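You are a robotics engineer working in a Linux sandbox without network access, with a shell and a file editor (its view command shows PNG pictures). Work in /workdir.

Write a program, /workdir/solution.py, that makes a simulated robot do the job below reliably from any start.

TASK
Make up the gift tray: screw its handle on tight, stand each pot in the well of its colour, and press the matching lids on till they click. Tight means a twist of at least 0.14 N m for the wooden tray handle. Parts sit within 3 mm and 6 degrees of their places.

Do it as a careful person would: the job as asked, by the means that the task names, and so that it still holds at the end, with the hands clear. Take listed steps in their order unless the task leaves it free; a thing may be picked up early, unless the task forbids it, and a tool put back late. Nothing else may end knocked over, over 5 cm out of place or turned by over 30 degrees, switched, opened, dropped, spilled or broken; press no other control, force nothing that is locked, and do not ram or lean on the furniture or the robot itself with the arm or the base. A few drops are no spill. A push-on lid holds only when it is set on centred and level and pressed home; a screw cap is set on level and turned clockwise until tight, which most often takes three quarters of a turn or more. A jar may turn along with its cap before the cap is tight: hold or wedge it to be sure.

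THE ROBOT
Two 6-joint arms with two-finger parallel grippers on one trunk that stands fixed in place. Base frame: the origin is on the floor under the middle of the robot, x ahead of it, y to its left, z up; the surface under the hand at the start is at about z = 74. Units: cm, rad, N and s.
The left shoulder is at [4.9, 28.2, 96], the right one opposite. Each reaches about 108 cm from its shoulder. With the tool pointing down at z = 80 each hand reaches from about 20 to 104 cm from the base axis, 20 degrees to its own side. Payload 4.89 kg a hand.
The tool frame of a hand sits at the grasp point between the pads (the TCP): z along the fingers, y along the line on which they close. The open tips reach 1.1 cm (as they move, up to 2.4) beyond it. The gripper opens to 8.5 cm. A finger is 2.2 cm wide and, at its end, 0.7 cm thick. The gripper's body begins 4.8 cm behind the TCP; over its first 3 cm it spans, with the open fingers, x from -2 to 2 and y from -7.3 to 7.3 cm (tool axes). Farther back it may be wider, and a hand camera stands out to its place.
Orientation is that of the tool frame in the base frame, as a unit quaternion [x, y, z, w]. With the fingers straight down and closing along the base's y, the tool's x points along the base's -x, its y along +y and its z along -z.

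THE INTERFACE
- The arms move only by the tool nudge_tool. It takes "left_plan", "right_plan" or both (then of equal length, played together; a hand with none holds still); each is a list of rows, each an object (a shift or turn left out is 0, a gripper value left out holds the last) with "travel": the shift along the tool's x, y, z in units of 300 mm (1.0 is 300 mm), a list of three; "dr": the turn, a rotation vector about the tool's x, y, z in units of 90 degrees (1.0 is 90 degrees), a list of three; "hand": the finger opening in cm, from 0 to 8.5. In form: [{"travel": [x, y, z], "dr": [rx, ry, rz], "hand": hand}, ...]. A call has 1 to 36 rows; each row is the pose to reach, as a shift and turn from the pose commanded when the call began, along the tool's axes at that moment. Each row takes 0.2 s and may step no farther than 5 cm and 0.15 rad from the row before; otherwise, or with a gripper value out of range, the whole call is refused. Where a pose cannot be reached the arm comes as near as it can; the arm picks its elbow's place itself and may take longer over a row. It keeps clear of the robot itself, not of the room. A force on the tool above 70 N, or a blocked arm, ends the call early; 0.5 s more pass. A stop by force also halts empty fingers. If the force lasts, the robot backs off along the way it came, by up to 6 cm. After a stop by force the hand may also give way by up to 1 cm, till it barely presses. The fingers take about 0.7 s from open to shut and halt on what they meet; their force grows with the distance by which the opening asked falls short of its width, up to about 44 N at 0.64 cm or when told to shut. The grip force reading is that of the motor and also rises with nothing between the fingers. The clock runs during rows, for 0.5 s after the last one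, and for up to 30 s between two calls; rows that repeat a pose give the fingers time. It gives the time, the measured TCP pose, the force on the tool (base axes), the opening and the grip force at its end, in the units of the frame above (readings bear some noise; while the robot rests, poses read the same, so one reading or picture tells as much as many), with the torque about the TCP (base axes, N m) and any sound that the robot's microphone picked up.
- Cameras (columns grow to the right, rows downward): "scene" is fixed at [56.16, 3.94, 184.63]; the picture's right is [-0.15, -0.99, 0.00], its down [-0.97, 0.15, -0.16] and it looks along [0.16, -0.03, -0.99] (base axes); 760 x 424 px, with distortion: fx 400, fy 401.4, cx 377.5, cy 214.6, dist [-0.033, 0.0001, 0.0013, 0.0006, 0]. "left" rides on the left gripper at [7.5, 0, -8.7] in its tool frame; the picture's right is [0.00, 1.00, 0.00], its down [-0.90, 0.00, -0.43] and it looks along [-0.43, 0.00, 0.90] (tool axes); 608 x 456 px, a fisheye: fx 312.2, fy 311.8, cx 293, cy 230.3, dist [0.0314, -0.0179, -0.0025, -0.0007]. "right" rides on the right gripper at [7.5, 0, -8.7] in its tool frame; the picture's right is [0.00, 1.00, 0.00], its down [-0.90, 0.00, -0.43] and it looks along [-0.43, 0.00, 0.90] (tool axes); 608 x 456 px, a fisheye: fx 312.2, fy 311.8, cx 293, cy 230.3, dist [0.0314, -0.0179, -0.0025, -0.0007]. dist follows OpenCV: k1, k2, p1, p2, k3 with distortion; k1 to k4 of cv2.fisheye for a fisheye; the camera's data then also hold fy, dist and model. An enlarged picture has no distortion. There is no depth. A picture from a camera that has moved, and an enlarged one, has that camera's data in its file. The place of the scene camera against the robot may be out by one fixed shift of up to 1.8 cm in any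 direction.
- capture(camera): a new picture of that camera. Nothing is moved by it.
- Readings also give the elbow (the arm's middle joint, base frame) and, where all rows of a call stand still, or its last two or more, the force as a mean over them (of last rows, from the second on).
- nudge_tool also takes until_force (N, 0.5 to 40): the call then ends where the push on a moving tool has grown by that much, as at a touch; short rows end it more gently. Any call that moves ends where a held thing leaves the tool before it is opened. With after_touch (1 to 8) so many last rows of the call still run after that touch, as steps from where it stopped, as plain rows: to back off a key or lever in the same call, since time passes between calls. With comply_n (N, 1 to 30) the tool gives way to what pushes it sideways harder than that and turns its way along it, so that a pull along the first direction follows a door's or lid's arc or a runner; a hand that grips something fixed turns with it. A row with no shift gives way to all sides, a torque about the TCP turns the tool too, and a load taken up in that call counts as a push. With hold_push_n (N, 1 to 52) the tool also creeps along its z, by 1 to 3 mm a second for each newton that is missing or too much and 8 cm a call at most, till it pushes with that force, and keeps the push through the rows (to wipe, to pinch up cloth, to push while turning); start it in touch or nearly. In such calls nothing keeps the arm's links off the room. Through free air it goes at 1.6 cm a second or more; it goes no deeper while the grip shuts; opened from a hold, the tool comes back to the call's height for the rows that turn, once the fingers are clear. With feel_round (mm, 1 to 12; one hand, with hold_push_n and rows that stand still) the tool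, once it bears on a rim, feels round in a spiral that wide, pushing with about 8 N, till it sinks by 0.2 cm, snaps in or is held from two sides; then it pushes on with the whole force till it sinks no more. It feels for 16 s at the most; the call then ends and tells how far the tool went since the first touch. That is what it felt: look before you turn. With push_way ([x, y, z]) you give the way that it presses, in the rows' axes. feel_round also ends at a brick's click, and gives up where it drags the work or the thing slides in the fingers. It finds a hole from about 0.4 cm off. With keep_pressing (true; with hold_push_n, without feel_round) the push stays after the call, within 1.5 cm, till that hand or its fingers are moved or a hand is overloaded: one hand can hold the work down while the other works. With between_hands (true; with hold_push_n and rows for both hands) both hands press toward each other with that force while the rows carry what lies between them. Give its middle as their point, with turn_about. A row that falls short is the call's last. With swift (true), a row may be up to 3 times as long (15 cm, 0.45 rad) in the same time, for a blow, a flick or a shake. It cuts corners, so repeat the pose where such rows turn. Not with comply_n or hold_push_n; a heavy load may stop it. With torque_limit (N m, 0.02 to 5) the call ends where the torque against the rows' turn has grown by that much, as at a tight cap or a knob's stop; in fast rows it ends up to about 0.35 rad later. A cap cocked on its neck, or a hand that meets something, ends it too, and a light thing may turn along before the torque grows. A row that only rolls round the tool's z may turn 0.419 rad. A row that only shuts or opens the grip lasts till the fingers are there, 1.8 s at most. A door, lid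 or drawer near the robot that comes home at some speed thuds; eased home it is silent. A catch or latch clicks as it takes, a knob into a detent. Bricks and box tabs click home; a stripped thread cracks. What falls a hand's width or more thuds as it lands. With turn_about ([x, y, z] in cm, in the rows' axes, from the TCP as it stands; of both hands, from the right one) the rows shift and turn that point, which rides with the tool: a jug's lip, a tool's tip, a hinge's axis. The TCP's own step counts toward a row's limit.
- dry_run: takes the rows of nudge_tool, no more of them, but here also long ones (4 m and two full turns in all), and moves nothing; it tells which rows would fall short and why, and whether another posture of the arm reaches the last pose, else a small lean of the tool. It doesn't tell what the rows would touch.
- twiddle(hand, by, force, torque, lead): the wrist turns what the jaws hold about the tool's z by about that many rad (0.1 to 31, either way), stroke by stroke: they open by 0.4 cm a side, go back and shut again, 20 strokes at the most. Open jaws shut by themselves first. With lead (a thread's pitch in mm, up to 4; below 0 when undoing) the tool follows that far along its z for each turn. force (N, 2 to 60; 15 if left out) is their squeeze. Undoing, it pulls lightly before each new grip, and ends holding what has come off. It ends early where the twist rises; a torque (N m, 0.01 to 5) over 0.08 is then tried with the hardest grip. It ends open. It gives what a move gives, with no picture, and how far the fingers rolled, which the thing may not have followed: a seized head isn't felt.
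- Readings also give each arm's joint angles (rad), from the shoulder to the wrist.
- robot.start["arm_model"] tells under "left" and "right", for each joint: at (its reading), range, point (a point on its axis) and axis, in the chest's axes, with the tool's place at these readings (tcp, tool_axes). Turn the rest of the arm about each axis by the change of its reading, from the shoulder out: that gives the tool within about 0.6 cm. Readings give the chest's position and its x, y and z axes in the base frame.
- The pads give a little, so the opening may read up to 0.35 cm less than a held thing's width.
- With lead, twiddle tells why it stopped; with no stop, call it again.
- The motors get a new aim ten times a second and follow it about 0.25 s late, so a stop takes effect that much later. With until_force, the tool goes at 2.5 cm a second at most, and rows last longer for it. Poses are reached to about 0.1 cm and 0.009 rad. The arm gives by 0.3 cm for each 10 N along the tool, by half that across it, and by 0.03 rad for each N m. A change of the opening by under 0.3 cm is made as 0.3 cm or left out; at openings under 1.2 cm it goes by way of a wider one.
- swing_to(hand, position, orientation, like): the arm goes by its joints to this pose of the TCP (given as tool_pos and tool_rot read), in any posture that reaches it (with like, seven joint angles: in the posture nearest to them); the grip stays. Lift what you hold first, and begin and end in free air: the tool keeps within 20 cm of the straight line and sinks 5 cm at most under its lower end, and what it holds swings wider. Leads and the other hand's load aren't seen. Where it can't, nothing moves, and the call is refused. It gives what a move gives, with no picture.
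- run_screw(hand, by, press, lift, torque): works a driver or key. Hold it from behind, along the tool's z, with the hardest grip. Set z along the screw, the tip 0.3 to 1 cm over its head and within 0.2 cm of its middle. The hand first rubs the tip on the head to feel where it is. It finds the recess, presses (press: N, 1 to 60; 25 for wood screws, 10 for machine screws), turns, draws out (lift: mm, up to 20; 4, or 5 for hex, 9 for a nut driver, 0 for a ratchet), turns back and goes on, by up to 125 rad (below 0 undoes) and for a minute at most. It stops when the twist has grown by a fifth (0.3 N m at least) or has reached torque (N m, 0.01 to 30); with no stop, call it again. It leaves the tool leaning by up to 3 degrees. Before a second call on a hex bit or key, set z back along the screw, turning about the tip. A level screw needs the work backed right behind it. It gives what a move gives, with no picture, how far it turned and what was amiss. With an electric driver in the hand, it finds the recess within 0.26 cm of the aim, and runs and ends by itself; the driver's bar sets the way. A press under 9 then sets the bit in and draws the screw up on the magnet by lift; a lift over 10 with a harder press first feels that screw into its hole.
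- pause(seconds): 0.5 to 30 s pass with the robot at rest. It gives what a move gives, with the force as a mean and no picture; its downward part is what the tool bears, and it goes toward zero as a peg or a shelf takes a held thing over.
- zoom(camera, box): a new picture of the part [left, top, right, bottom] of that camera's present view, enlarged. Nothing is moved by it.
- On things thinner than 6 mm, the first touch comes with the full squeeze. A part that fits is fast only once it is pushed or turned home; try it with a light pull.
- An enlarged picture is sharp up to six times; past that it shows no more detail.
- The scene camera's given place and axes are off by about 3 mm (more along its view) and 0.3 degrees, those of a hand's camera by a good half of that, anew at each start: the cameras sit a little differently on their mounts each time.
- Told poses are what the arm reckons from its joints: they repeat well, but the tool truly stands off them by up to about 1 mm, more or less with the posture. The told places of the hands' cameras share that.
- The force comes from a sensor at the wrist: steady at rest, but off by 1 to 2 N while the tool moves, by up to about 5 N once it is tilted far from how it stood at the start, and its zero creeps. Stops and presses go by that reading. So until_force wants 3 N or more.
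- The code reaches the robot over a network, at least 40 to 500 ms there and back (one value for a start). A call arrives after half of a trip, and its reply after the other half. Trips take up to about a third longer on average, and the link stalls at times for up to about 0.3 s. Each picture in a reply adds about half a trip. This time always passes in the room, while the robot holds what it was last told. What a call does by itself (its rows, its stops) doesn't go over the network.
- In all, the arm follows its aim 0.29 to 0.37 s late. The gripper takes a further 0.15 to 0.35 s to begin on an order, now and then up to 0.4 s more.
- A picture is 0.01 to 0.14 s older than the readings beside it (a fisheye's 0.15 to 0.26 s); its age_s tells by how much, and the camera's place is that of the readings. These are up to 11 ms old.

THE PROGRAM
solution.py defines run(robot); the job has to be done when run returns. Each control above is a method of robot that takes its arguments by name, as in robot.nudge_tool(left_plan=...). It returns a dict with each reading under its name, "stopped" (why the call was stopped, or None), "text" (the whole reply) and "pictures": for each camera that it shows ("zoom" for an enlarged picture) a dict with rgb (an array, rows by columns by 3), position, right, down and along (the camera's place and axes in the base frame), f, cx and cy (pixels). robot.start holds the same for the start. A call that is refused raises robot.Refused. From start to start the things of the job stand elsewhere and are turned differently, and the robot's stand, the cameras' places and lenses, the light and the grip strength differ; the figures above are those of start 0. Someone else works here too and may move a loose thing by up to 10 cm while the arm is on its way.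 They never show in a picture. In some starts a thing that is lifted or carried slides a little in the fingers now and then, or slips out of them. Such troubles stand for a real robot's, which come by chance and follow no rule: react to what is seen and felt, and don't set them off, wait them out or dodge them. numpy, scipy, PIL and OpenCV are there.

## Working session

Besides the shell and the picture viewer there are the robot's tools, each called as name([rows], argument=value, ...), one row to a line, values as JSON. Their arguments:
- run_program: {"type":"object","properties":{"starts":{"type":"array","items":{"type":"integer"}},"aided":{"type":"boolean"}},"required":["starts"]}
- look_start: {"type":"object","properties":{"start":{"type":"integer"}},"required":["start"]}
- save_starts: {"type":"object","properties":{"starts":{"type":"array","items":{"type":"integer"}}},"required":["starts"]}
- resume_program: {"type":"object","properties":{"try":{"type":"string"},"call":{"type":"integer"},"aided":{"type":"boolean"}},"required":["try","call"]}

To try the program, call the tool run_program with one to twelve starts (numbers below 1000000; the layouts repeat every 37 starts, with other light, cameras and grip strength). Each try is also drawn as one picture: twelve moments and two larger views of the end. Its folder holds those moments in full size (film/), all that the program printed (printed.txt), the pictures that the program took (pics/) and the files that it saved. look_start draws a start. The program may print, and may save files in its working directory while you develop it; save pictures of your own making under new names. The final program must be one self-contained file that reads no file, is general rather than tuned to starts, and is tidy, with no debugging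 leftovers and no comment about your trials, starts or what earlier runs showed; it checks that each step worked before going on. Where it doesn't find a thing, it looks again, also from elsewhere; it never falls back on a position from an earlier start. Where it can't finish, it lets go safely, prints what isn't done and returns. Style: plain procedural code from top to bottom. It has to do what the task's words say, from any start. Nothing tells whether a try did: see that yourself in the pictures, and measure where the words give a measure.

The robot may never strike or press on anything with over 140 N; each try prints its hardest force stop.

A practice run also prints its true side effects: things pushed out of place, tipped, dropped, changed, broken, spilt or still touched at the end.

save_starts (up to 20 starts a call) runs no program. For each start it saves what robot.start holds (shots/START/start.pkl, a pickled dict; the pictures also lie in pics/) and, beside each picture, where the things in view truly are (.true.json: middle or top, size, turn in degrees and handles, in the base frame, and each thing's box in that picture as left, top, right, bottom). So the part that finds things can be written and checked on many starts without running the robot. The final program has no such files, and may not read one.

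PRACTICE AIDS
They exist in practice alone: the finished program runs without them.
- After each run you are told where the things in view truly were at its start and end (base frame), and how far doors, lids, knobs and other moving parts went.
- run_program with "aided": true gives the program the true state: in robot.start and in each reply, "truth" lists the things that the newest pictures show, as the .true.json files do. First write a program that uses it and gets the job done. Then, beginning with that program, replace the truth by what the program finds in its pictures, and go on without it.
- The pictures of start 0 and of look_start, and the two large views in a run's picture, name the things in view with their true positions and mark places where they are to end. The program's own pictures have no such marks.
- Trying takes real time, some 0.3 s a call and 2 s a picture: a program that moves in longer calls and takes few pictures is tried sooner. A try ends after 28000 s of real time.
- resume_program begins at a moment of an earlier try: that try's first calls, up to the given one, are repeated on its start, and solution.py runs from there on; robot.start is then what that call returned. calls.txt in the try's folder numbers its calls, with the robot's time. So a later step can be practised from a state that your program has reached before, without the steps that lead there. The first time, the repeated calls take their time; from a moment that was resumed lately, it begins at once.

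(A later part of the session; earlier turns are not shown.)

```bash
cd /workdir && cat src/1_model.py src/2_see.py
```

```text
"""Makes up the gift tray: screws the handle on, stands the pots in their wells, presses the lids on.

Units are cm, rad and N. A pose is a 4 x 4 matrix. The handle, the pots and the lids are round
about their own z, which starts at their foot; the tray's frame lies in the middle of its top.
"""
import itertools
from collections import Counter

import cv2
import numpy as np
from scipy.ndimage import maximum_filter
from scipy.optimize import least_squares, linear_sum_assignment
from scipy.sparse import coo_array
from scipy.sparse.csgraph import dijkstra
from scipy.spatial import cKDTree
from scipy.spatial.transform import Rotation

X, Y, Z = np.eye(3)
ORIGIN = np.zeros(3)
SIDES = {'left': 1, 'right': -1}

# The furniture and the tray.
TABLE_TOP, TABLE_DEPTH, TABLE_WIDTH = 74.0, 64.0, 87.0
CARD_WIDTH, CARD_HEIGHT, CARD_LEAN = 42.0, 24.0, 0.7
TRAY_TOP, TRAY_RADIUS, STUD_TOP = 76.0, 13.2, 78.3
DOT_RING, DOT_RADIUS, WELL_RING = 4.54, 0.95, 8.52

# The colours, in the order of the card, with rough RGB values.
COLOURS = {'purple': (95, 50, 125), 'yellow': (215, 175, 40), 'blue': (45, 90, 175), 'red': (180, 45, 45),
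           'black': (45, 45, 48), 'white': (210, 210, 205), 'orange': (215, 105, 35), 'green': (55, 130, 65)}
PLAIN_TINTS = np.log(np.array(list(COLOURS.values())) + 10)
WOOD = (80, 49, 32)
HANDLE = ('handle', 'wooden')
PARTS = [HANDLE] + [(kind, colour) for kind in ('pot', 'lid') for colour in COLOURS]

# Each kind of part: its radius along its axis, and the height of its foot over the tray's top when seated.
PROFILE = {'handle': np.array([(0, 1.5), (1.6, 1.5), (2.2, 0.88), (3.7, 0.82), (5.15, 0.78), (6.9, 0.98),
                               (7.72, 1.6), (9.4, 1.6), (9.6, 1.5), (9.9, 0.85)]),
           'pot': np.array([(0, 2.1), (4.25, 2.37)]),
           'lid': np.array([(0, 2.73), (1.1, 2.73), (1.22, 2.62)])}
LENGTH = {kind: profile[-1, 0] for kind, profile in PROFILE.items()}
SEAT_HEIGHT = {'handle': 0.0, 'pot': -1.27, 'lid': 2.12}

# The slants of its axis at which each kind lies still, and one from which a lid on its edge drops right side up.
RESTS = {'handle': (1.559, 0), 'pot': (1.51, 0), 'lid': (0, np.pi)}
ON_EDGE = 1.2

# For each kind: its width, the opening that passes round it, and the opening asked to hold it.
WIDTH = {'handle': 3.2, 'pot': 4.6, 'lid': 5.44}
OPENING = {'handle': 4.8, 'pot': 6.0, 'lid': 6.5}
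SQUEEZE = {'handle': 2.4, 'pot': 4.0, 'lid': 4.9}

# The angles to which a held part may swing between the fingers by its own weight.
SWINGS = {'handle': (-0.25, 0, 0.25), 'pot': (0,), 'lid': (0,)}

# How high a load is carried over the table, and how high anything passes over other things.
CARRY_HEIGHT, OVERHEAD = 2.0, 1.2
HOVER = {'handle': 3.6, 'pot': 2.5, 'lid': 2.4}

# The least score at which a part counts as found, from high above and from near by.
FAR_SCORE = {'handle': 0.38, 'pot': 0.3, 'lid': 0.36}
NEAR_SCORE = {'handle': 0.26, 'pot': 0.29, 'lid': 0.46}

state = {}      # the robot, its last reading and its cameras
things = {}     # the pose of the table, the card, the tray and each part that has been found
loads = {}      # for a hand that holds a part: the part and its pose in the tool's frame
seated = set()  # parts that sit in their places
done = set()    # parts that also are tight or have clicked


# ---------------------------------------------------------------- geometry

def shift(vector):
    vector = np.asarray(vector, float)
    pose = np.tile(np.eye(4), vector.shape[:-1] + (1, 1))
    pose[..., :3, 3] = vector
    return pose


def turn(axis, angle=1.0):
    vector = np.multiply.outer(angle, axis)
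    pose = shift(0 * vector)
    pose[..., :3, :3] = Rotation.from_rotvec(vector).as_matrix()
    return pose


def placed(pose, points):
    return points @ pose[..., :3, :3].swapaxes(-1, -2) + pose[..., None, :3, 3]


def place(pose):
    return pose[..., :3, 3]


def rotation_vector(pose):
    return Rotation.from_matrix(pose[..., :3, :3]).as_rotvec()


def slant(pose):
    """The angle between a pose's z and the vertical."""
    return np.arccos(np.clip(pose[2, 2], -1, 1))


def apart(a, b):
    return np.linalg.norm((place(a) - place(b))[..., :2], axis=-1)


def middle_of(kind, pose):
    return place(pose @ shift(LENGTH[kind] / 2 * Z))


def circle(radius, centre=ORIGIN, count=48):
    angles = np.arange(count) * 2 * np.pi / count
    return centre + radius * np.stack([np.cos(angles), np.sin(angles), 0 * angles], -1)


def rings(circles, count):
    """A wire shape: short strokes along level circles, each given by its radius and centre."""
    points = np.array([circle(radius, centre, count) for radius, centre in circles])
    along = np.roll(points, -1, 1) - np.roll(points, 1, 1)
    return np.stack([points, points + along / 100], 2).reshape(-1, 2, 3)


def lines(corners, count):
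    """A wire shape: short strokes along the lines from corner to corner."""
    corners = np.array(corners, float)
    shares = ((np.arange(count) + 0.5) / count)[:, None] + [0, 0.001]
    return np.vstack([a + shares[..., None] * (b - a) for a, b in zip(corners, corners[1:])])


def solid(profile):
    """A solid shape: a stack of circles."""
    heights = np.union1d(profile[:, 0], np.arange(0, profile[-1, 0], 0.15))
    return np.array([circle(np.interp(h, *profile.T), h * Z, 90) for h in heights])


def arcs(*circles):
    """Strokes along circles for a camera that lies toward x, and from which end of the axis each stroke shows.

    Each circle has a height, a radius and a mark for its near and its far half: 1 shows from the top end,
    -1 from the foot end, 0 from both and None never.
    """
    circles = np.array(circles, float)
    strokes = rings([(radius, height * Z) for height, radius in circles[:, :2]], 22)
    marks = np.where(circle(1, count=22)[:, 0] > 0, circles[:, 2:3], circles[:, 3:]).ravel()
    return strokes[np.isfinite(marks)], marks[np.isfinite(marks)]


def sketch(kind, *circles):
    """These arcs together with the two flanks of a part."""
    strokes, marks = arcs(*circles)
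    heights = np.arange(0.2, LENGTH[kind] - 0.1, 0.4)[:, None] + [0, 0.006]
    radii = np.interp(heights, *PROFILE[kind].T)
    flanks = np.vstack([np.stack([0.14 * radii, side * radii, heights], -1) for side in (0.99, -0.99)])
    return np.vstack([strokes, flanks]), np.append(marks, np.zeros(len(flanks)))


def middle_height(kind, tilts):
    """How high the middle of a slanted part is above its lowest point."""
    heights, radii = PROFILE[kind].T
    outer = np.multiply.outer
    return np.max(outer(np.sin(tilts), radii) + outer(np.cos(tilts), LENGTH[kind] / 2 - heights), -1)


def resting(kind, tilt, yaws=(0,)):
    """The poses of a slanted part that touches the floor with its middle over the origin."""
    return turn(Z, np.array(yaws)) @ shift(middle_height(kind, tilt) * Z) @ turn(Y, tilt) @ shift(-LENGTH[kind] / 2 * Z)


BODY = {kind: solid(profile) for kind, profile in PROFILE.items()}
OUTLINE = {kind: body[[*range(0, len(body) - 4, 8), -1], ::6].reshape(-1, 3) for kind, body in BODY.items()}
DOT_PLACES = circle(DOT_RING, count=8)
DOT = rings([(DOT_RADIUS, ORIGIN)], 40)
DOTS = rings([(DOT_RADIUS, centre) for centre in DOT_PLACES], 20)
WELL_PLACES = circle(WELL_RING, count=8)
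TRAY_NEAR = np.vstack([DOTS, rings([(2.34, centre - 0.15 * Z) for centre in WELL_PLACES], 24)])
TRAY = np.vstack([DOTS[::2], lines(circle(TRAY_RADIUS, count=16)[[*range(1, 16, 2), 1]], 10)])
TABLE = lines([(x, y * TABLE_WIDTH / 2, 0) for x, y in ((40, 1), (0, 1), (0, -1), (40, -1))], 30)
CARD = lines([(0, CARD_WIDTH / 2, 0), (0, -CARD_WIDTH / 2, 0)], 60)
LOOKS = {'handle': BODY['handle'], 'lid': BODY['lid'],
         'pot': rings([(radius, 4.25 * Z) for radius in (1.105, 2.22, 2.37)], 40)}
FAR_LOOKS = dict(LOOKS, pot=rings([(radius, 4.25 * Z) for radius in (1.105, 2.1)], 40))
SKETCH = {'handle': sketch('handle', (0, 1.5, 0, -1), (1.6, 1.5, None, 1), (7.72, 1.6, None, -1), (9.5, 1.55, None, 1)),
          'pot': sketch('pot', (0, 2.1, 0, -1), (1.76, 2.25, 0, None), (3.05, 2.33, 0, None), (4.03, 2.37, 0, None),
                        (4.25, 2.38, 0, 1), (4.25, 2.22, 1, 1), (4.25, 1.105, 1, 1)),
          'lid': sketch('lid', (0.03, 2.72, 0, -1), (1.19, 2.72, 0, 1))}
PAINT = {'handle': arcs((0.8, 0.4, 0, None), (4.5, 0.4, 0, None), (8.5, 0.4, 0, None)),
         'pot': arcs((2, 2.27, 0, None), (2.8, 2.32, 0, None), (4.25, 0.7, 1, 1)),
         'lid': arcs((0.6, 2.2, 0, 0), (0.6, 1.2, 0, None))}
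HOLLOW = arcs((0.2, 2.45, None, 0), (0.45, 2.2, None, 0), (1.1, 2.3, None, 0))
DOWN = turn(Y, np.pi)
SPINS = turn(Z, np.radians(np.arange(0, 360, 4)))

# The ways to put a part on the table, the best first. From each of them it can be taken on to the one before.
COMPASS = np.radians(np.arange(0, 360, 30))
STANCES = {'handle': [resting('handle', RESTS['handle'][0], COMPASS)],
           'pot': [resting('pot', 0), resting('pot', RESTS['pot'][0], COMPASS[5:8])],
           'lid': [resting('lid', 0), resting('lid', ON_EDGE, COMPASS), resting('lid', np.pi)]}


# ---------------------------------------------------------------- pictures

def posed(picture):
    """The picture with its camera's place and axes as one pose."""
    pose = shift(picture['position'])
    pose[:3, :3] = np.transpose([picture['right'], picture['down'], picture['along']])
    return dict(picture, pose=pose)


def project(picture, points):
    x, y, z = np.moveaxis((points - place(picture['pose'])) @ picture['pose'][:3, :3], -1, 0)
    scale = 1 / np.maximum(z, 1e-3)
    if picture.get('model') == 'fisheye':
        r = np.hypot(x, y) + 1e-9
        angle = np.arctan2(r, z)
        scale = angle * np.polyval([*picture['dist'][::-1], 1], angle ** 2) / r
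    fx, fy = picture['f'], picture.get('fy', picture['f'])
    return np.stack([fx * scale * x + picture['cx'], fy * scale * y + picture['cy']], -1)


def back_project(view, pixels, height):
    """The points at a given height that a pinhole picture shows at these pixels."""
    flat = (pixels - np.array([view['cx'], view['cy']])) / view['f']
    rays = flat @ view['pose'][:3, :2].T + view['pose'][:3, 2]
    return place(view['pose']) + rays * (height - view['pose'][2, 3]) / rays[..., 2:]


def sample(image, pixels):
    pixels = np.asarray(pixels, np.float32)
    return cv2.remap(image, pixels[..., 0], pixels[..., 1], cv2.INTER_LINEAR)


def pixels_per_cm(picture, pose):
    return picture['f'] / np.linalg.norm(place(pose) - place(picture['pose']))


def shadow(picture, body, pose):
    """The mask of the pixels that a solid covers."""
    mask = np.zeros(picture['rgb'].shape[:2], np.uint8)
    pixels = np.round(np.clip(project(picture, placed(pose, body)), -5000, 5000) * 8).astype(np.int32)
    for low, high in zip(pixels, pixels[1:]):
        cv2.fillConvexPoly(mask, cv2.convexHull(np.vstack([low, high])), 1, shift=3)
    return mask


def contour(picture, shape, pose):
    """The points of a shape that show as edges, and the direction across each edge in the picture."""
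    pixels = project(picture, placed(pose, shape))
    if shape.shape[1] == 2:
        points, normals = shape[:, 0], (pixels[:, 1] - pixels[:, 0])[:, ::-1] * [1, -1]
    else:
        soft = cv2.GaussianBlur(shadow(picture, shape, pose).astype(np.float32), (0, 0), 2)
        normals = np.stack([sample(cv2.Sobel(soft, -1, *d), pixels) for d in ((1, 0), (0, 1))], -1)
        depth = sample(soft, pixels)
        rim = np.argwhere((depth < 0.72) & (np.linalg.norm(normals, axis=-1) > 0.5))
        rim = rim[np.argsort(depth[tuple(rim.T)])]
        cells = pixels[tuple(rim.T)] // max(3, 0.2 * pixels_per_cm(picture, pose))
        keep = tuple(rim[np.unique(cells, axis=0, return_index=True)[1]].T)
        points, normals = shape[keep], normals[keep]
    return points, (normals / np.linalg.norm(normals, axis=1, keepdims=True)).astype(np.float32)


def slopes(picture, blur):
    """The change of each colour along the rows and the columns, as a share of the brightness round about."""
    image = picture['rgb'].astype(np.float32)
    smooth, around = cv2.GaussianBlur(image, (0, 0), blur), cv2.blur(image, (int(blur * 12) | 1,) * 2) + 25
    return [cv2.Sobel(smooth, -1, *d, scale=blur * 2.5 / 8) / around for d in ((1, 0), (0, 1))]


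def edge_score(gx, gy, nx, ny):
    """Near 1 where the colour changes along the normal, near 0 where it is even, else below 0."""
    across = np.linalg.norm(gx * nx + gy * ny, axis=-1)
    along = np.linalg.norm(gy * nx - gx * ny, axis=-1)
    return (across - along) / (across + along + 0.15)


def match(picture, shape, pose, shifts, turns=(), steps=(0.15, 0.05, 0.015), hidden=None):
    """Fits a shape to the picture's edges, from coarse to fine, and gives its pose and a score.

    shifts and turns list the directions and axes in which it is free, each with its range.
    """
    spans = [span for _, span in [*shifts, *turns]]
    middle = shape.mean((0, 1))
    lever = np.sqrt(np.mean(np.sum((shape - middle) ** 2, -1)))
    for step in steps:
        points, normals = contour(picture, shape, pose)
        if hidden is not None and len(points):
            free = sample(1 - hidden, project(picture, placed(pose, points))[None])[0] > 0
            points, normals = points[free], normals[free]
        if len(points) < 12:
            return pose, 0.0
        sizes = [step] * len(shifts) + [step / lever] * len(turns)
        grid = np.array(list(itertools.product(*[np.arange(-np.ceil(span / size), np.ceil(span / size) + 1) * size
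                                                 for span, size in zip(spans, sizes)])))
        pivot = placed(pose, middle)[0]
        poses = shift(-pivot) @ pose
        for (axis, _), angles in zip(turns, grid.T[len(shifts):]):
            poses = turn(axis, angles) @ poses
        poses = shift(pivot + grid[:, :len(shifts)] @ np.array([way for way, _ in shifts])) @ poses
        gx, gy = slopes(picture, max(1.2, 0.6 * step * pixels_per_cm(picture, pose)))
        scores = []
        for part in np.array_split(poses, len(poses) // 3000 + 1):
            pixels = project(picture, placed(part, points))
            scores.extend(edge_score(sample(gx, pixels), sample(gy, pixels), normals[:, :1], normals[:, 1:]).mean(1))
        pose, spans = poses[np.argmax(scores)], [1.3 * size for size in sizes]
    return pose, float(np.max(scores))


def level(span):
    return [(X, span), (Y, span)]


# ---------------------------------------------------------------- finding things on the whole table

def merit(picture, points):
    """How well a picture shows these points: best right under its camera, not at all beyond its borders."""
    pixels = project(picture, points)
    inside = np.minimum(pixels, picture['rgb'].shape[1::-1] - pixels - 1).min(-1)
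    aside = np.linalg.norm((points - place(picture['pose']))[..., :2], axis=-1)
    return np.clip(inside / 60, 0, 1) ** 2 * np.exp(-(aside / 12) ** 2)


def top_view(pictures, height):
    """Joins pictures into a plan of the level at this height, as if seen from far above."""
    view = posed({'position': [80, 0, height + 1000], 'right': -Y, 'down': -X, 'along': -Z,
                  'f': 8000, 'cx': 520, 'cy': 300})
    ground = back_project(view, np.stack(np.meshgrid(range(1040), range(540)), -1), height)
    total, weights = 0, 1e-30
    for picture in pictures:
        weight = merit(picture, ground)[..., None]
        total, weights = total + weight * sample(picture['rgb'], project(picture, ground)), weights + weight
    return dict(view, rgb=(total / weights).astype(np.float32))


def search(view, shape, stances):
    """The places in a plan where a shape that stands in any of these ways fits, the best first."""
    gx, gy = slopes(view, 1.5)
    edges = [edge_score(gx, gy, float(np.cos(a)), float(np.sin(a))) for a in np.arange(16) * np.pi / 16]
    maps, middles = [], []
    for stance in stances:
        points, normals = contour(view, shape, shift(80 * X) @ stance)
        points = placed(stance, points)
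        offsets = np.round(project(view, points) - project(view, points.mean(0))).astype(int)
        bins = np.round(np.arctan2(normals[:, 1], normals[:, 0]) / np.pi * 16).astype(int) % 16
        maps.append(sum(np.roll(edges[k], -offset[::-1], (0, 1)) for k, offset in zip(bins, offsets)) / len(points))
        middles.append(points.mean(0))
    best = np.max(maps, 0)
    peaks = np.argwhere(best == maximum_filter(best, 25))
    for row, column in peaks[np.argsort(-best[tuple(peaks.T)])]:
        k = np.argmax([scores[row, column] for scores in maps])
        yield shift(back_project(view, np.array([column, row]), middles[k][2]) - middles[k]) @ stances[k]


def room_on_table(points):
    """How far these points lie inside the table's edges and clear of the card."""
    x, y, _ = np.moveaxis(points - place(things['table']), -1, 0)
    card = (points - place(things['card'])) @ things['card'][:3, :3]
    return np.min([x, TABLE_DEPTH - x, TABLE_WIDTH / 2 - abs(y),
                   np.maximum(-card[..., 0], abs(card[..., 1]) - CARD_WIDTH / 2)], 0)


def colour_at(picture, pose, centre, radius):
    points = np.array([circle(share * radius, centre, 12) for share in (0.3, 0.7, 1)])
    return np.log(np.median(sample(picture['rgb'], project(picture, placed(pose, points))), (0, 1)) + 10)


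def colour_gap(a, b):
    """How unlike two colours are; brightness counts for less than hue."""
    brighter = np.mean(a - b, -1)
    return np.linalg.norm(a - b - brighter[..., None], axis=-1) + 0.4 * abs(brighter)


def tint_of(side, colour):
    """How a colour looks to a hand's camera."""
    dots = state['tints'][side]
    if colour in COLOURS:
        return dots[state['wells'][colour]]
    return np.log(np.array(WOOD) + 10) + dots.mean(0) - PLAIN_TINTS.mean(0)


def find_tray(pictures):
    """Finds the tray and, once the colours of its dots are known, which way round it lies."""
    view = top_view(pictures, TRAY_TOP)
    stances = shift(TRAY_TOP * Z) @ turn(Z, np.radians(np.arange(0, 45, 3)))
    pose, score = match(view, TRAY, next(search(view, TRAY, stances)), level(0.4), [(Z, 0.05)])
    if score < 0.2:
        raise RuntimeError('the tray is not to be seen')
    dots = np.array([colour_at(view, pose, centre, 0.6) for centre in DOT_PLACES])
    misfits = [sum(colour_gap(np.roll(dots, -k, 0), tints).sum() for tints in state['tints'].values())
               for k in range(8)]
    set_tray(pose @ turn(Z, np.argmin(misfits) * np.pi / 4))


def set_tray(pose):
    for part in seated:
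        things[part] = pose @ np.linalg.inv(things['tray']) @ things[part]
    things['tray'] = pose


def seat(part):
    kind, colour = part
    centre = ORIGIN if kind == 'handle' else WELL_PLACES[state['wells'][colour]]
    return things['tray'] @ shift(centre + SEAT_HEIGHT[kind] * Z)


def find_furniture(pictures):
    view = top_view(pictures, TABLE_TOP)
    x, y, _ = place(things['tray'])
    table, _ = match(view, TABLE, shift([x - 22, y, TABLE_TOP]), [(X, 14), (Y, 22)], [(Z, 0.03)], (0.5, 0.15))
    card, _ = match(view, CARD, table @ shift(42 * X), level(7), [(Z, 0.15)], (0.3, 0.1))
    things.update(table=table, card=card)


def is_vacant(point):
    """Whether a point lies over the table, beside the tray and away from the parts that are known."""
    known = [middle_of(part[0], things[part]) for part in PARTS if part in things]
    return (room_on_table(point) > 0 and apart(shift(point), things['tray']) > TRAY_RADIUS
            and apart(shift(point), shift([ORIGIN, *known])).min() > 3.5)


def find_parts(pictures, kind):
    """Finds the loose parts of one kind and tells them apart by colour. An unsure find is only kept as a hint."""
    sought = [part for part in PARTS if part[0] == kind and part not in things]
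    if not sought:
        return
    shape, lying = FAR_LOOKS[kind], kind == 'handle'
    stances = resting(kind, RESTS[kind][0], np.arange(48) * np.pi / 24) if lying else resting(kind, 0)
    stances = shift(TABLE_TOP * Z) @ stances
    view = top_view(pictures, placed(stances[0], shape)[..., 2].mean())
    spots = (pose for pose in search(view, shape, stances) if is_vacant(middle_of(kind, pose)))
    found = []
    for pose in itertools.islice(spots, len(sought) + 4):
        picture = max(pictures, key=lambda picture: merit(picture, middle_of(kind, pose)))
        pose, score = match(picture, shape, pose, level(0.6), [(Z, 0.08)] * lying, (0.15, 0.05))
        seen = colour_at(picture, pose, LENGTH[kind] * Z, 0.7)
        found.append((pose, [score - 0.5 * (not lying) * colour_gap(seen, tint_of(picture['side'], colour))
                             for _, colour in sought]))
    scores = np.transpose([scores for _, scores in found])
    for i, j in zip(*linear_sum_assignment(-scores)):
        record = things if scores[i, j] > FAR_SCORE[kind] else state['hints']
        record[sought[i]] = found[j][0]


# ---------------------------------------------------------------- finding one part, however it lies

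def facing(picture, kind, middles, axes):
    """The poses of a part with these middles and axes and its x toward the camera, and how far its top faces that."""
    toward = place(picture['pose']) - middles
    across = np.cross(axes, toward)
    across /= np.linalg.norm(across, axis=-1, keepdims=True)
    poses = shift(middles - axes * LENGTH[kind] / 2)
    poses[..., :3, :3] = np.stack([np.cross(across, axes), across, axes], -1)
    return poses, np.sum(toward * axes, -1, keepdims=True) / np.linalg.norm(toward, axis=-1, keepdims=True)


def stroke_scores(picture, gradients, drawing, poses, above):
    """How well the strokes that show lie on the picture's edges, for each pose."""
    strokes, marks = drawing
    starts, ends = [project(picture, placed(poses, strokes[:, k])).astype(np.float32) for k in (0, 1)]
    lengths = np.linalg.norm(ends - starts, axis=-1) + 1e-9
    dx, dy = np.moveaxis((ends - starts) / lengths[..., None], -1, 0)[..., None]
    scores = edge_score(*[sample(gradient, starts) for gradient in gradients], dy, -dx)
    return np.average(scores, 1, lengths * np.clip((marks == 0) + 2 * marks * above, 0, 1))


def likeness(picture, tint, kind, middles, axes, step):
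    """How well each guess at a part's middle and axis agrees with a picture's edges and with the part's colour."""
    blur = max(1.2, 0.6 * step * pixels_per_cm(picture, shift(middles.mean(0))))
    gradients = slopes(picture, blur)
    colours = np.log(cv2.GaussianBlur(picture['rgb'].astype(np.float32), (0, 0), 2) + 10)
    paint = cv2.GaussianBlur(np.exp(-(colour_gap(colours, tint) / 0.4) ** 2), (0, 0), blur)
    spots, marks = PAINT[kind]
    scores = []
    for batch in np.array_split(np.arange(len(axes)), len(axes) // 2000 + 1):
        poses, above = facing(picture, kind, middles[batch], axes[batch])
        painted = np.average(sample(paint, project(picture, placed(poses, spots[:, 0]))), 1, marks * above >= 0)
        scores.extend(stroke_scores(picture, gradients, SKETCH[kind], poses, above) * np.minimum(0.3 + 2 * painted, 1))
    return np.array(scores)


def guesses(kind, point, count=70000):
    """Middles and axes of a part that lies or leans anywhere round a point."""
    random = state['random']
    tilts = np.where(random.random(count) < 0.4, np.arccos(random.uniform(-1, 1, count)),
                     random.choice(RESTS[kind], count, p=(0.85, 0.15)))
    middles = point + random.uniform(-11, 11, (count, 3))
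    by_tray = apart(shift(middles), things['tray']) < TRAY_RADIUS + 1
    floors = TABLE_TOP + by_tray * random.uniform(0, 5 if kind == 'lid' else 2.3, count)
    middles[:, 2] = floors + middle_height(kind, tilts)
    return middles, (turn(Z, random.uniform(0, 2 * np.pi, count)) @ turn(Y, tilts))[:, :3, 2]


def settled(kind, middle, axis):
    """The pose of a part; where it is about at rest on the table or the tray, exactly that."""
    tilt, yaw = np.arccos(axis[2]), np.arctan2(axis[1], axis[0])
    for floor, rest in itertools.product((TABLE_TOP, TRAY_TOP), RESTS[kind]):
        pose = shift([*middle[:2], floor]) @ resting(kind, rest, [yaw])[0]
        if abs(tilt - rest) < 0.12 and abs(middle_of(kind, pose)[2] - middle[2]) < 0.3:
            return pose
    return shift(middle) @ turn(Z, yaw) @ turn(Y, tilt) @ shift(-LENGTH[kind] / 2 * Z)


def shows_hollow(picture, middle, axis):
    """Above 0 where the picture speaks for a lid's open side facing along this axis, below 0 for the other way."""
    above = facing(picture, 'lid', middle, axis)[1][0]
    seen_face = facing(picture, 'lid', middle[None], np.sign(above) * axis[None])
    return above * (stroke_scores(picture, slopes(picture, 1.2), HOLLOW, *seen_face)[0] - 0.18)


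def fit_anyhow(pictures, tint, kind, point):
    """The pose and the score of a part in several pictures. The best of many guesses are refined step by step."""
    taken = cKDTree([ORIGIN] + [middle_of(part[0], things[part]) for part in PARTS if part in things])
    middles, axes = [values[None] for values in guesses(kind, point)]
    for step, keep in zip(np.geomspace(0.4, 0.02, 12), np.geomspace(400, 8, 12).astype(int)):
        perched = (kind == 'pot') & (axes[..., 2] < -0.5) & (middles[..., 2] > TABLE_TOP + 2.3)
        doubts = (taken.query(middles)[0] < 1.5) + 0.12 * perched
        scores = np.mean([likeness(picture, tint, kind, middles.reshape(-1, 3), axes.reshape(-1, 3), step)
                          for picture in pictures], 0).reshape(doubts.shape) - doubts
        columns = np.argsort(-scores.max(0))[:keep]
        best = scores.argmax(0)[columns], columns
        noise = state['random'].normal(0, 0.6 * step, (2, min(6000 // keep, 200), keep, 3))
        noise[:, 0] = 0
        middles, axes = middles[best] + noise[0], axes[best] + noise[1] / 2.5
        axes /= np.linalg.norm(axes, axis=-1, keepdims=True)
        axes[1::6] *= -1
        middles[..., 2] = np.maximum(middles[..., 2], TABLE_TOP - 0.08 + middle_height(kind, np.arccos(axes[..., 2])))
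    middle, axis = middles[0, 0], axes[0, 0]
    if kind == 'lid' and sum(shows_hollow(picture, middle, axis) for picture in pictures) > 0:
        axis = -axis
    return settled(kind, middle, axis), scores.max()
```

```bash
cd /workdir && cat src/3_move.py src/4_look.py
```

```text
# ---------------------------------------------------------------- room and reach

def finger_reach(gap):
    """How far the fingertips stand out beyond the TCP."""
    return np.sqrt(5.715 ** 2 - (gap / 2 - 0.6) ** 2) - 3.32


def hand_points(gap):
    """Points all over the gripper and its camera, in the tool's frame."""
    half, tip = gap / 2, finger_reach(gap)
    ends = [(1.1, half, tip), (1.1, half + 0.7, tip), (0.7, half + 1.3, tip - 0.7)]
    backs = lines([ends[-1], (1.4, half + 3.3, tip - 4.2), (1.4, min(7.0, 6.1 + 0.14 * gap), -6 - 0.33 * gap)], 6)[:, 0]
    pads = [(1.1, half + y, tip - z) for y in (0, 1.2) for z in (1.4, 2.8)]
    joints = [(2, half + y, tip - z) for y in (0.4, 1.9) for z in (4.1, 5.6)]
    palm = [(2, y, z) for y in (0, 2, 4) for z in (-4.8, -6.6)]
    quarter = np.vstack([ends, backs, pads, joints, palm])
    gripper = np.vstack([quarter * [x, y, 1] for x in (-1, 0, 1) for y in (-1, 1)])
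    boxes = list(itertools.product((-5.5, -3.3, 6.3, 8, 9.8), (-2, 0, 2), (-8.3, -11.7)))
    return np.vstack([gripper, boxes, circle(3.8, -10.3 * Z, 12), circle(4.5, -17 * Z, 12), circle(6, -24 * Z, 12)])


def obstacles(cloud, skip):
    """Upright prisms that stand for the tray and the parts near these points: how far off each is, and its top."""
    prisms, cylinders = [], []
    if 'tray' in things:
        sides = circle(1, count=8)[:4] @ things['tray'][:3, :3].T
        outward = abs((cloud - place(things['tray'])) @ sides.T).max(-1)
        prisms.append((outward - TRAY_RADIUS * np.cos(np.pi / 8), TRAY_TOP))
        cylinders.append((place(things['tray']), 1.2, STUD_TOP))
    for part in PARTS:
        if part in things and part not in skip:
            for height, radius in PROFILE[part[0]]:
                centre = placed(things[part], height * Z)[0]
                cylinders.append((centre, radius, centre[2] + radius * np.sin(slant(things[part]))))
    x, y, _ = np.moveaxis(cloud, -1, 0)
    low, high = cloud.min((0, 1)), cloud.max((0, 1))
    return prisms + [(np.hypot(x - centre[0], y - centre[1]) - radius, top) for centre, radius, top in cylinders
                     if np.all(np.maximum(low - centre, centre - high)[:2] < radius + 4)]


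def off_card(cloud):
    """How far these points lie in front of the card's face, beside it and above it."""
    behind, aside, up = np.moveaxis(placed(np.linalg.inv(things['card']), cloud), -1, 0)
    return np.array([0.8 * (up * CARD_LEAN - behind), abs(aside) - CARD_WIDTH / 2, up - CARD_HEIGHT]) - 0.7


def clearances(poses, points, skip=()):
    """For each pose, how near these points come to the table, the card, the tray and each bit of each part."""
    cloud = placed(poses, points)
    gaps = [cloud[..., 2] - TABLE_TOP, off_card(cloud).max(0)]
    gaps += [np.maximum(distance, cloud[..., 2] - top) for distance, top in obstacles(cloud, skip)]
    return np.min(gaps, -1).T


def lift_needed(poses, points, skip, height, margin):
    """By how much each pose has to rise for these points to be that high above the table and to pass over all else."""
    cloud = placed(poses, points)
    lifts = TABLE_TOP + height - cloud[..., 2]
    if 'card' in things:
        before, beside, above = off_card(cloud) - margin
        lifts = np.maximum(lifts, np.where(beside < 0, np.minimum(-before / (0.8 * CARD_LEAN), -above), -np.inf))
    for distance, top in obstacles(cloud, skip):
        lifts = np.maximum(lifts, np.where(distance < margin, top + OVERHEAD - cloud[..., 2], -np.inf))
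    return lifts.max(-1)


def arm_base(side):
    return np.array([6, 42 * SIDES[side], 96])


def posture(side, poses):
    """At these tool poses: the arm's spare reach, its wrist's roll and whether it clears the table and itself."""
    mirror = np.array([1, SIDES[side], 1])
    along, across = poses[..., :3, 2] * mirror, poses[..., :3, 0] * mirror
    wrist = (place(poses) - arm_base(side)) * mirror - 24.2 * along
    distance = np.maximum(np.linalg.norm(wrist[..., :2], axis=-1), 13.5)
    heading = np.arctan2(wrist[..., 1], wrist[..., 0]) + np.arcsin(13.4 / distance)
    ahead = turn(Z, heading)[..., :3, :3]
    link = np.cross(ahead[..., 1], along)
    link /= np.linalg.norm(link, axis=-1, keepdims=True)
    end = wrist + 10 * link
    spare = 81.7 - np.hypot(np.sum(end * ahead[..., 0], -1), end[..., 2])
    roll = np.arctan2(np.sum(np.cross(link, across) * along, -1), np.sum(link * across, -1))
    off_table, off_trunk = end[..., 2] + arm_base(side)[2] > TABLE_TOP + 11.5, heading > -0.72
    off_forearm = np.sum(along * ahead[..., 1], -1) < 0.74
    return spare, roll, off_table & off_trunk & off_forearm


def within_reach(side, poses):
    """The poses, drawn toward the arm's base where they lie beyond its reach."""
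    for _ in range(3):
        inward = (arm_base(side) - place(poses)) * [1, 1, 0]
        missing = np.maximum(0.4 - posture(side, poses)[0], 0)
        poses = shift(inward * (missing / np.linalg.norm(inward, axis=-1))[..., None]) @ poses
    return poses


def best_pose(side, poses, gap, skip=()):
    """The cost and the index of the tool pose that leaves the most room and reach. An impossible one costs inf."""
    spare, roll, clear = posture(side, poses)
    spare = np.minimum(spare, posture(side, shift(3 * Z) @ poses)[0])
    costs = 2 * np.exp(-np.maximum(spare, 0) / 2) + 0.03 * roll ** 2 + 0.1 * abs(roll - posture(side, tool(side))[1])
    able = clear & (spare > 0.5) & (abs(roll) < 2.75) & (poses[:, 2, 2] < -0.35) & (abs(poses[:, 2, 1]) < 0.13)
    costs[~able] = np.inf
    if able.any():
        room = clearances(poses[able], hand_points(gap), skip)
        costs[able] += np.where(room.min(1) > 0.1, np.exp(-room / 0.6).sum(1), np.inf)
    return costs.min(), costs.argmin()


# ---------------------------------------------------------------- moving

def act(control, **arguments):
    reply = getattr(state['robot'], control)(**arguments)
    if 'left_tool_pos' in reply:
        state['reading'] = reply
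    if 'snap' in str(reply.get('heard')) and state['part'][0] == 'lid':
        seated.add(state['part'])
        done.add(state['part'])
    return reply


def tool(side):
    position, quaternion = state['reading'][side + '_tool_pos'], state['reading'][side + '_tool_rot']
    return shift(position + state['offset'][side]) @ turn(Rotation.from_quat(quaternion).as_rotvec())


def finger_gap(side):
    return state['reading'][side + '_finger_gap']


def set_fingers(side, gap):
    act('nudge_tool', **{side + '_plan': [{'hand': gap}] * 3})
    state['asked'][side] = gap


def holds(side, kind):
    return state['asked'][side] + 0.15 < finger_gap(side) < WIDTH[kind] + 0.3


def unload(side):
    part, held = loads.pop(side)
    things[part] = tool(side) @ held
    return part


def nudge(side, poses, **options):
    plan = [{'travel': (place(row) / 30).tolist(), 'dr': (rotation_vector(row) / (np.pi / 2)).tolist()}
            for row in np.linalg.inv(tool(side)) @ poses]
    return act('nudge_tool', **{side + '_plan': plan}, **options)


def follow(side, path, touch=None):
    """Moves through these poses. With touch (N) it stops where it meets something, and tells whether it did."""
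    poses = [tool(side)]
    for goal in path:
        start = poses[-1]
        way, twist = place(goal) - place(start), rotation_vector(np.linalg.inv(start) @ goal)
        count = np.ceil(max(np.linalg.norm(way) / (1.6 if side in loads else 4), np.linalg.norm(twist) / 0.125, 1))
        poses += [shift(share * way) @ start @ turn(twist, share) for share in np.arange(1, count + 1) / count]
    poses = within_reach(side, np.array(poses[1:]))
    for leg in np.split(poses, range(22, len(poses), 22)):
        reply = nudge(side, leg, **({'until_force': touch} if touch else {}))
        if side in loads and not holds(side, loads[side][0][0]):
            raise RuntimeError('the %s %s slipped out of the fingers' % unload(side)[::-1])
        if reply['stopped'] and touch:
            return True
        if reply['stopped'] or np.linalg.norm(reply[side + '_contact_force']) > 9:
            nudge(side, shift(np.outer([1, 2, 3], Z)) @ tool(side))
            raise RuntimeError('the %s arm met something' % side)
        if 'out of reach' in reply['text'] and np.linalg.norm(place(leg[-1]) - place(tool(side))) > 0.5:
            raise RuntimeError('the %s arm fell short' % side)
    return False


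def blend(start, goal, laps, stations):
    """A pose for each station: an x, a y and a share of the way, by which the height, the yaw and the lean change."""
    ends = []
    for pose in (start, goal):
        quaternion = Rotation.from_matrix((pose @ DOWN)[:3, :3]).as_quat()
        yaw = 2 * np.arctan2(quaternion[2], quaternion[3])
        ends.append(np.array([pose[2, 3], *rotation_vector(turn(Z, -yaw) @ pose @ DOWN), yaw]))
    change = ends[1] - ends[0]
    change[4] = (change[4] + np.pi) % (2 * np.pi) - np.pi + 2 * np.pi * laps
    values = ends[0] + stations[:, 2:] * change
    return shift(np.hstack([stations[:, :2], values[:, :1]])) @ turn(Z, values[:, 4]) @ turn(values[:, 1:4]) @ DOWN


def way_round(side, goal, laps, points):
    """Stations of a way on which a load stays low over the bare table for as long as it can."""
    part, held = loads[side]
    ends = place(np.array([tool(side), goal]))[:, :2]
    (x0, y0), (x1, y1) = ends.min(0) - 16, ends.max(0) + 16
    spots = np.vstack([ends, np.mgrid[x0:x1:1.5, y0:y1:1.5].reshape(2, -1).T])
    far = np.linalg.norm(spots[:, None] - ends, axis=-1)
    stations = np.column_stack([spots, far[:, 0] / (far.sum(1) + 1e-6)])
    stations[1, 2] = 1
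    poses = blend(tool(side), goal, laps, stations)
    lifts = lift_needed(poses, points, [part], CARRY_HEIGHT, np.minimum(0.5 + far.min(1, keepdims=True) / 4, 1.7))
    excess = placed(poses, points)[..., 2].min(1) + lifts - TABLE_TOP - CARRY_HEIGHT
    spare, roll, clear = posture(side, shift(np.outer(lifts, Z)) @ poses)
    costs = (1 + 6 * (excess > 0.1) + 2 * excess + 3 * np.maximum(4 - room_on_table(place(poses @ held)), 0)
             + 100 * ((spare < 0.5) | (abs(roll) > 2.85) | ~clear))
    a, b = cKDTree(spots).query_pairs(3.5, output_type='ndarray').T
    steps = coo_array(((costs[a] + costs[b]) * (np.linalg.norm(spots[a] - spots[b], axis=1) + 0.01), (a, b)),
                      (len(spots),) * 2)
    onward = dijkstra(steps, directed=False, indices=1, return_predecessors=True)[1]
    way = [0]
    while way[-1] != 1:
        way.append(onward[way[-1]])
    return stations[way]


def travel(side, goal):
    """Goes to the goal, or to a free place right above it. A load is carried low, so that it cannot fall far."""
    points, skip, height, pace = hand_points(finger_gap(side)), [], 7, 3
    if side in loads:
        part, held = loads[side]
        points = np.vstack([points, *placed(turn(Y, SWINGS[part[0]]) @ held, OUTLINE[part[0]])])
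        skip, height, pace = [part], CARRY_HEIGHT, 1.3
    start = tool(side)
    for laps in (0, 1, -1):
        stations = np.array([[*place(start)[:2], 0], [*place(goal)[:2], 1]])
        marks = blend(start, goal, laps, np.linspace(*stations, 30))
        swing = np.linalg.norm(rotation_vector(np.linalg.inv(marks[:-1]) @ marks[1:]), axis=1).sum()
        if side in loads and apart(start, goal) > 3:
            stations = way_round(side, goal, laps, points)
        rows = np.linalg.norm(np.diff(stations, axis=0) * [1 / pace, 1 / pace, swing / 0.115], axis=1) + 1e-3
        rows = np.append(0, np.cumsum(rows))
        even = np.linspace(0, rows[-1], int(rows[-1]) + 2)
        stations = np.transpose([np.interp(even, rows, values) for values in stations.T])
        path = within_reach(side, blend(start, goal, laps, stations))
        roll = posture(side, path)[1]
        if abs(roll[1:]).max() < 2.9 and abs(np.diff(roll)).max() < 1:
            break
    else:
        raise RuntimeError('the %s arm has no clear way' % side)
    margins = np.minimum(0.4 + np.minimum(apart(path, start), apart(path, goal)) / 4, 1.2)
    needed = path[:, 2, 3] + lift_needed(path, points, skip, height, margins[:, None])
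    needed[-1] = max(needed[-1], goal[2, 3])
    end = shift((needed[-1] - path[-1, 2, 3]) * Z) @ path[-1]
    wanted = min(start[2, 3], goal[2, 3]) if side in loads else path[:, 2, 3]
    path[:, 2, 3] = np.maximum(maximum_filter(needed, 3), wanted)
    for leg in (path[:1], path[1:], end[None]):
        if len(leg) > 1 or np.linalg.norm(place(leg[0]) - place(tool(side))) > 0.1:
            follow(side, leg)


def lower(side, goal, beyond, care):
    """Comes straight down on the goal, slowly for the last few cm (care), and on beyond it until it touches.

    Gives the height above the goal at which it touched something, or None.
    """
    start = place(tool(side))[2] - place(goal)[2]
    heights = [*np.arange(start, care, -1.5)[1:], *np.linspace(care, -beyond, int((care + beyond) / 0.2) + 1)]
    if follow(side, shift(np.outer(heights, Z)) @ goal, touch=4):
        return place(tool(side))[2] - place(goal)[2]
    return None


def press(side, force):
    act('nudge_tool', **{side + '_plan': [{}] * 6}, hold_push_n=force, keep_pressing=True,
        push_way=(-Z @ tool(side)[:3, :3]).tolist())


def park(side):
    goal = shift([36, 46 * SIDES[side], 102]) @ DOWN
    if np.linalg.norm(place(goal) - place(tool(side))) > 2:
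        travel(side, goal)


def other(side):
    return 'left' if side == 'right' else 'right'


# ---------------------------------------------------------------- looking

def corrected(picture):
    """The picture with the pose that its camera truly had."""
    side = picture['side']
    return dict(picture, pose=shift(state['offset'][side]) @ posed(picture)['pose'] @ state['error'][side])


def zoom(side, box):
    return corrected(dict(act('zoom', camera=side, box=[int(v) for v in box])['pictures']['zoom'], side=side))


def look(side, *clouds):
    """An enlarged picture from a hand's camera that shows all these points."""
    lens = state['lens'][side]
    pixels = project(dict(lens, pose=tool(side) @ lens['mount']), np.vstack([c.reshape(-1, 3) for c in clouds]))
    size = np.array(lens['rgb'].shape[1::-1])
    low = np.clip(pixels.min(0) - 35, 0, size - 100)
    high = np.clip(pixels.max(0) + 35, low + 100, size)
    return zoom(side, (*low, *high))


def look_at(side, point, distance, radius, yaw, way, lean):
    """Takes a picture of all that lies round a point, with the hand turned by yaw and leaning one way."""
    outward = point - arm_base(side)
    heading = np.arctan2(outward[1], outward[0])
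    leaning = turn(turn(Z, heading + way)[:3, 1], -lean)
    travel(side, shift(point) @ leaning @ turn(Z, heading + yaw) @ DOWN @ shift([-3, 0, -distance]))
    return look(side, circle(radius, point))


def whole(part, pose=None):
    return placed(things[part] if pose is None else pose, BODY[part[0]])


def overlook():
    """Pictures of the whole table from above, taken at three places with each hand."""
    pictures = []
    for side, outward in SIDES.items():
        set_fingers(side, 8.5)
        for y in (48, 30, 12):
            position = [80, outward * y, 103] + state['random'].uniform(-1.5, 1.5, 3)
            travel(side, shift(position) @ turn(Z, outward * np.pi / 2) @ DOWN)
            pictures += [zoom(side, (left, 0, left + 285, 285)) for left in (40, 260)]
        park(side)
    return pictures


def sight_dots(side, view):
    """Looks at the tray from one side, and gives the picture, the dots' pixels, which were seen and their tints."""
    picture = look_at(side, place(things['tray']), 13, 6.5, *view)
    pose, score = match(picture, DOTS, things['tray'], level(2.8), [(Z, 0.1)], (0.3, 0.1))
    if score < 0.3:
        raise RuntimeError('the tray is not where it was')
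    dots = [match(picture, DOT, pose @ shift(centre), level(0.4), steps=(0.08, 0.02, 0.005)) for centre in DOT_PLACES]
    return (picture, [project(picture, place(dot)) for dot, _ in dots], [score > 0.35 for _, score in dots],
            [colour_at(picture, dot, ORIGIN, 0.6) for dot, _ in dots])


def dot_errors(values, sightings):
    """The misfit of a camera's error (six values) and a tray's shift and turn (four values), in units of its noise."""
    dots = placed(shift(values[6:9]) @ things['tray'] @ turn(Z, values[9]), DOT_PLACES)
    errors = [values[:3] / 0.2, values[3:6] / 0.005]
    for picture, pixels, seen, _ in sightings:
        picture = dict(picture, pose=picture['pose'] @ shift(values[:3]) @ turn(values[3:6]))
        errors.append((project(picture, dots) - pixels)[seen].ravel() / pixels_per_cm(picture, things['tray']) / 0.02)
    return np.concatenate(errors)


def calibrate(side):
    """Finds from views of the tray how a hand's camera truly sits and shows colours, and which well is which."""
    park(other(side))
    sightings = [sight_dots(side, view)
                 for view in ((0, 0, 0), (1.5, 0, 0.45), (2.4, 1.2, 0.3), (-0.8, 0, 0.3), (-2.2, -1.2, 0.3))]
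    fit = least_squares(dot_errors, np.zeros(10), args=[sightings], loss='soft_l1', x_scale='jac')
    if len(fit.fun) < 50 or np.median(abs(fit.fun)) > 1.5:
        raise RuntimeError('the views of the tray do not agree')
    state['error'][side] = shift(fit.x[:3]) @ turn(fit.x[3:6])
    state['offset'][side] = -fit.x[8] * Z
    set_tray(shift([*fit.x[6:8], 0]) @ things['tray'] @ turn(Z, fit.x[9]))
    state['tints'][side] = tints = np.median([tints for *_, tints in sightings], 0)
    wells = linear_sum_assignment(colour_gap((PLAIN_TINTS - PLAIN_TINTS.mean(0))[:, None], tints - tints.mean(0)))[1]
    state['wells'] = dict(zip(COLOURS, wells))


def survey():
    """Finds the tray, the furniture and the loose parts anew. A second round looks where nothing else was found."""
    pictures = overlook()
    state['before'].update(things)
    for part in set(PARTS) - seated:
        things.pop(part, None)
    find_tray(pictures)
    find_furniture(pictures)
    for side in SIDES:
        if side not in state['tints']:
            calibrate(side)
    pictures = [corrected(picture) for picture in pictures]
    for kind in ('pot', 'lid', 'handle') * 2:
        find_parts(pictures, kind)


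def inspect(part, point):
    """Looks round a point from three sides, and gives the likeliest pose of a part there and its score."""
    side = min(SIDES, key=lambda side: np.linalg.norm(point - arm_base(side)))
    point = np.array([*point[:2], TRAY_TOP])
    park(other(side))
    set_fingers(side, 8.5)
    views = np.array([(0, 0, 0), (1.4, 0.9, 0.4), (-1.4, -0.9, 0.4)]) + state['random'].uniform(-0.3, 0.3) * (X + Y)
    pictures = [look_at(side, point, 18, 10, *view) for view in views]
    return fit_anyhow(pictures, tint_of(side, part[1]), part[0], point)


def find_closely(part):
    """Finds out how a part lies: where it is thought to be, else where it last was, else anywhere on the table."""
    kind = part[0]
    poses = things.pop(part, None), state['hints'].pop(part, None), state['before'].get(part)
    clues = [middle_of(kind, pose) for pose in poses if pose is not None]
    areas = [place(things['table']) + [x, y, 0] for x in (9, 23, 37) for y in np.linspace(-35, 35, 6)]
    areas.sort(key=lambda point: np.linalg.norm(point - (clues[-1] if clues else place(things['tray']))))
    searched = [ORIGIN]
    for point in clues + areas:
        if apart(shift(searched), shift(point)).min() > 5:
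            searched.append(point)
            pose, score = inspect(part, point)
            if score > 0.8 * NEAR_SCORE[kind] and apart(shift(middle_of(kind, pose)), shift(point)) > 4:
                pose, score = inspect(part, middle_of(kind, pose))
            if score > NEAR_SCORE[kind]:
                things[part] = pose
                return
    raise LookupError('the %s %s is nowhere to be seen' % part[::-1])


def in_hand(side):
    return [(loads[side][0], tool(side) @ loads[side][1])] if side in loads else []


def hidden_by(side, picture, parts=()):
    """The mask of the pixels that the gripper, its load and these parts cover."""
    half, tip = finger_gap(side) / 2, finger_reach(finger_gap(side))
    cuts = [(1.1, half, half + 0.6, tip - 0.1), (1.1, half, half + 1.6, tip - 3.7), (1.8, half, half + 3.2, tip - 4.9),
            (2, 1.8, 6.5, -5.6), (2, 0, 6.5, -5.7), (4, 0, 7, -8)]
    finger = np.array([[(x, y, z) for x in (-width, width) for y in (inner, outer)] for width, inner, outer, z in cuts])
    bodies = [(finger, tool(side)), (finger * [1, -1, 1], tool(side))]
    bodies += [(BODY[part[0]], pose) for part, pose in in_hand(side) + [(part, things[part]) for part in parts]]
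    return cv2.dilate(np.max([shadow(picture, *body) for body in bodies], 0), np.ones((7, 7), np.uint8))


def see_tray(side, picture):
    hidden = hidden_by(side, picture, seated)
    pose, score = match(picture, TRAY_NEAR, things['tray'], level(0.9), [(Z, 0.08)], hidden=hidden)
    if score < 0.35:
        raise RuntimeError('the tray is not where it was')
    set_tray(pose)


def see_part(side, picture, part, span):
    """Corrects the place of a part that rests at a known height. It may look a little larger or smaller."""
    kind, pose = part[0], things[part]
    shape, slanted = LOOKS[kind], np.sin(slant(pose)) > 0.4
    if kind == 'pot' and slant(pose) > 0.4:
        front, above = facing(picture, kind, middle_of(kind, pose), pose[:3, 2])
        strokes, marks = SKETCH[kind]
        shape = placed(np.linalg.inv(pose) @ front, strokes[(marks == 0) | (marks * above > 0.2)])
    sight = placed(pose, shape.mean((0, 1)))[0] - place(picture['pose'])
    fit, score = match(picture, shape, pose, level(span) + [(sight / np.linalg.norm(sight), 0.15)],
                       [(Z, 0.15)] * int(slanted), hidden=hidden_by(side, picture))
    if score < (0.17 if slanted else 0.26):
        raise RuntimeError('the %s %s is not where it was' % part[::-1])
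    things[part] = shift(sight / sight[2] * (place(pose) - place(fit))[2]) @ fit


def see_load(side, picture):
    """Corrects the pose of a held part if it has clearly slid or swung between the fingers."""
    part, held = loads[side]
    hand, shape = tool(side), LOOKS[part[0]]
    x, y, z = hand[:3, :3].T
    if part[0] == 'pot':
        squeezed = held[1, :3]
        shape = shape - (1 - (finger_gap(side) + 0.08) / 4.74) * np.multiply.outer(shape @ squeezed, squeezed)
    span, swing = (2.0, 0.55) if part == HANDLE else (1.1, 0.3)
    sliding = [(x, span), (y, 0.1), (z, span)]
    fits = [match(picture, shape, hand @ held, [(x, 0.05), (y, 0.1)], steps=(0.05, 0.015)),
            match(picture, shape, hand @ held, sliding),
            match(picture, shape, hand @ held, sliding, [(y, swing)])]
    pose, score = fits[np.argmax([score - doubt for (_, score), doubt in zip(fits, (0, 0.09, 0.17))])]
    if score < 0.22:
        raise RuntimeError('the %s %s is not seen between the fingers' % part[::-1])
    loads[side] = part, np.linalg.inv(hand) @ pose
```

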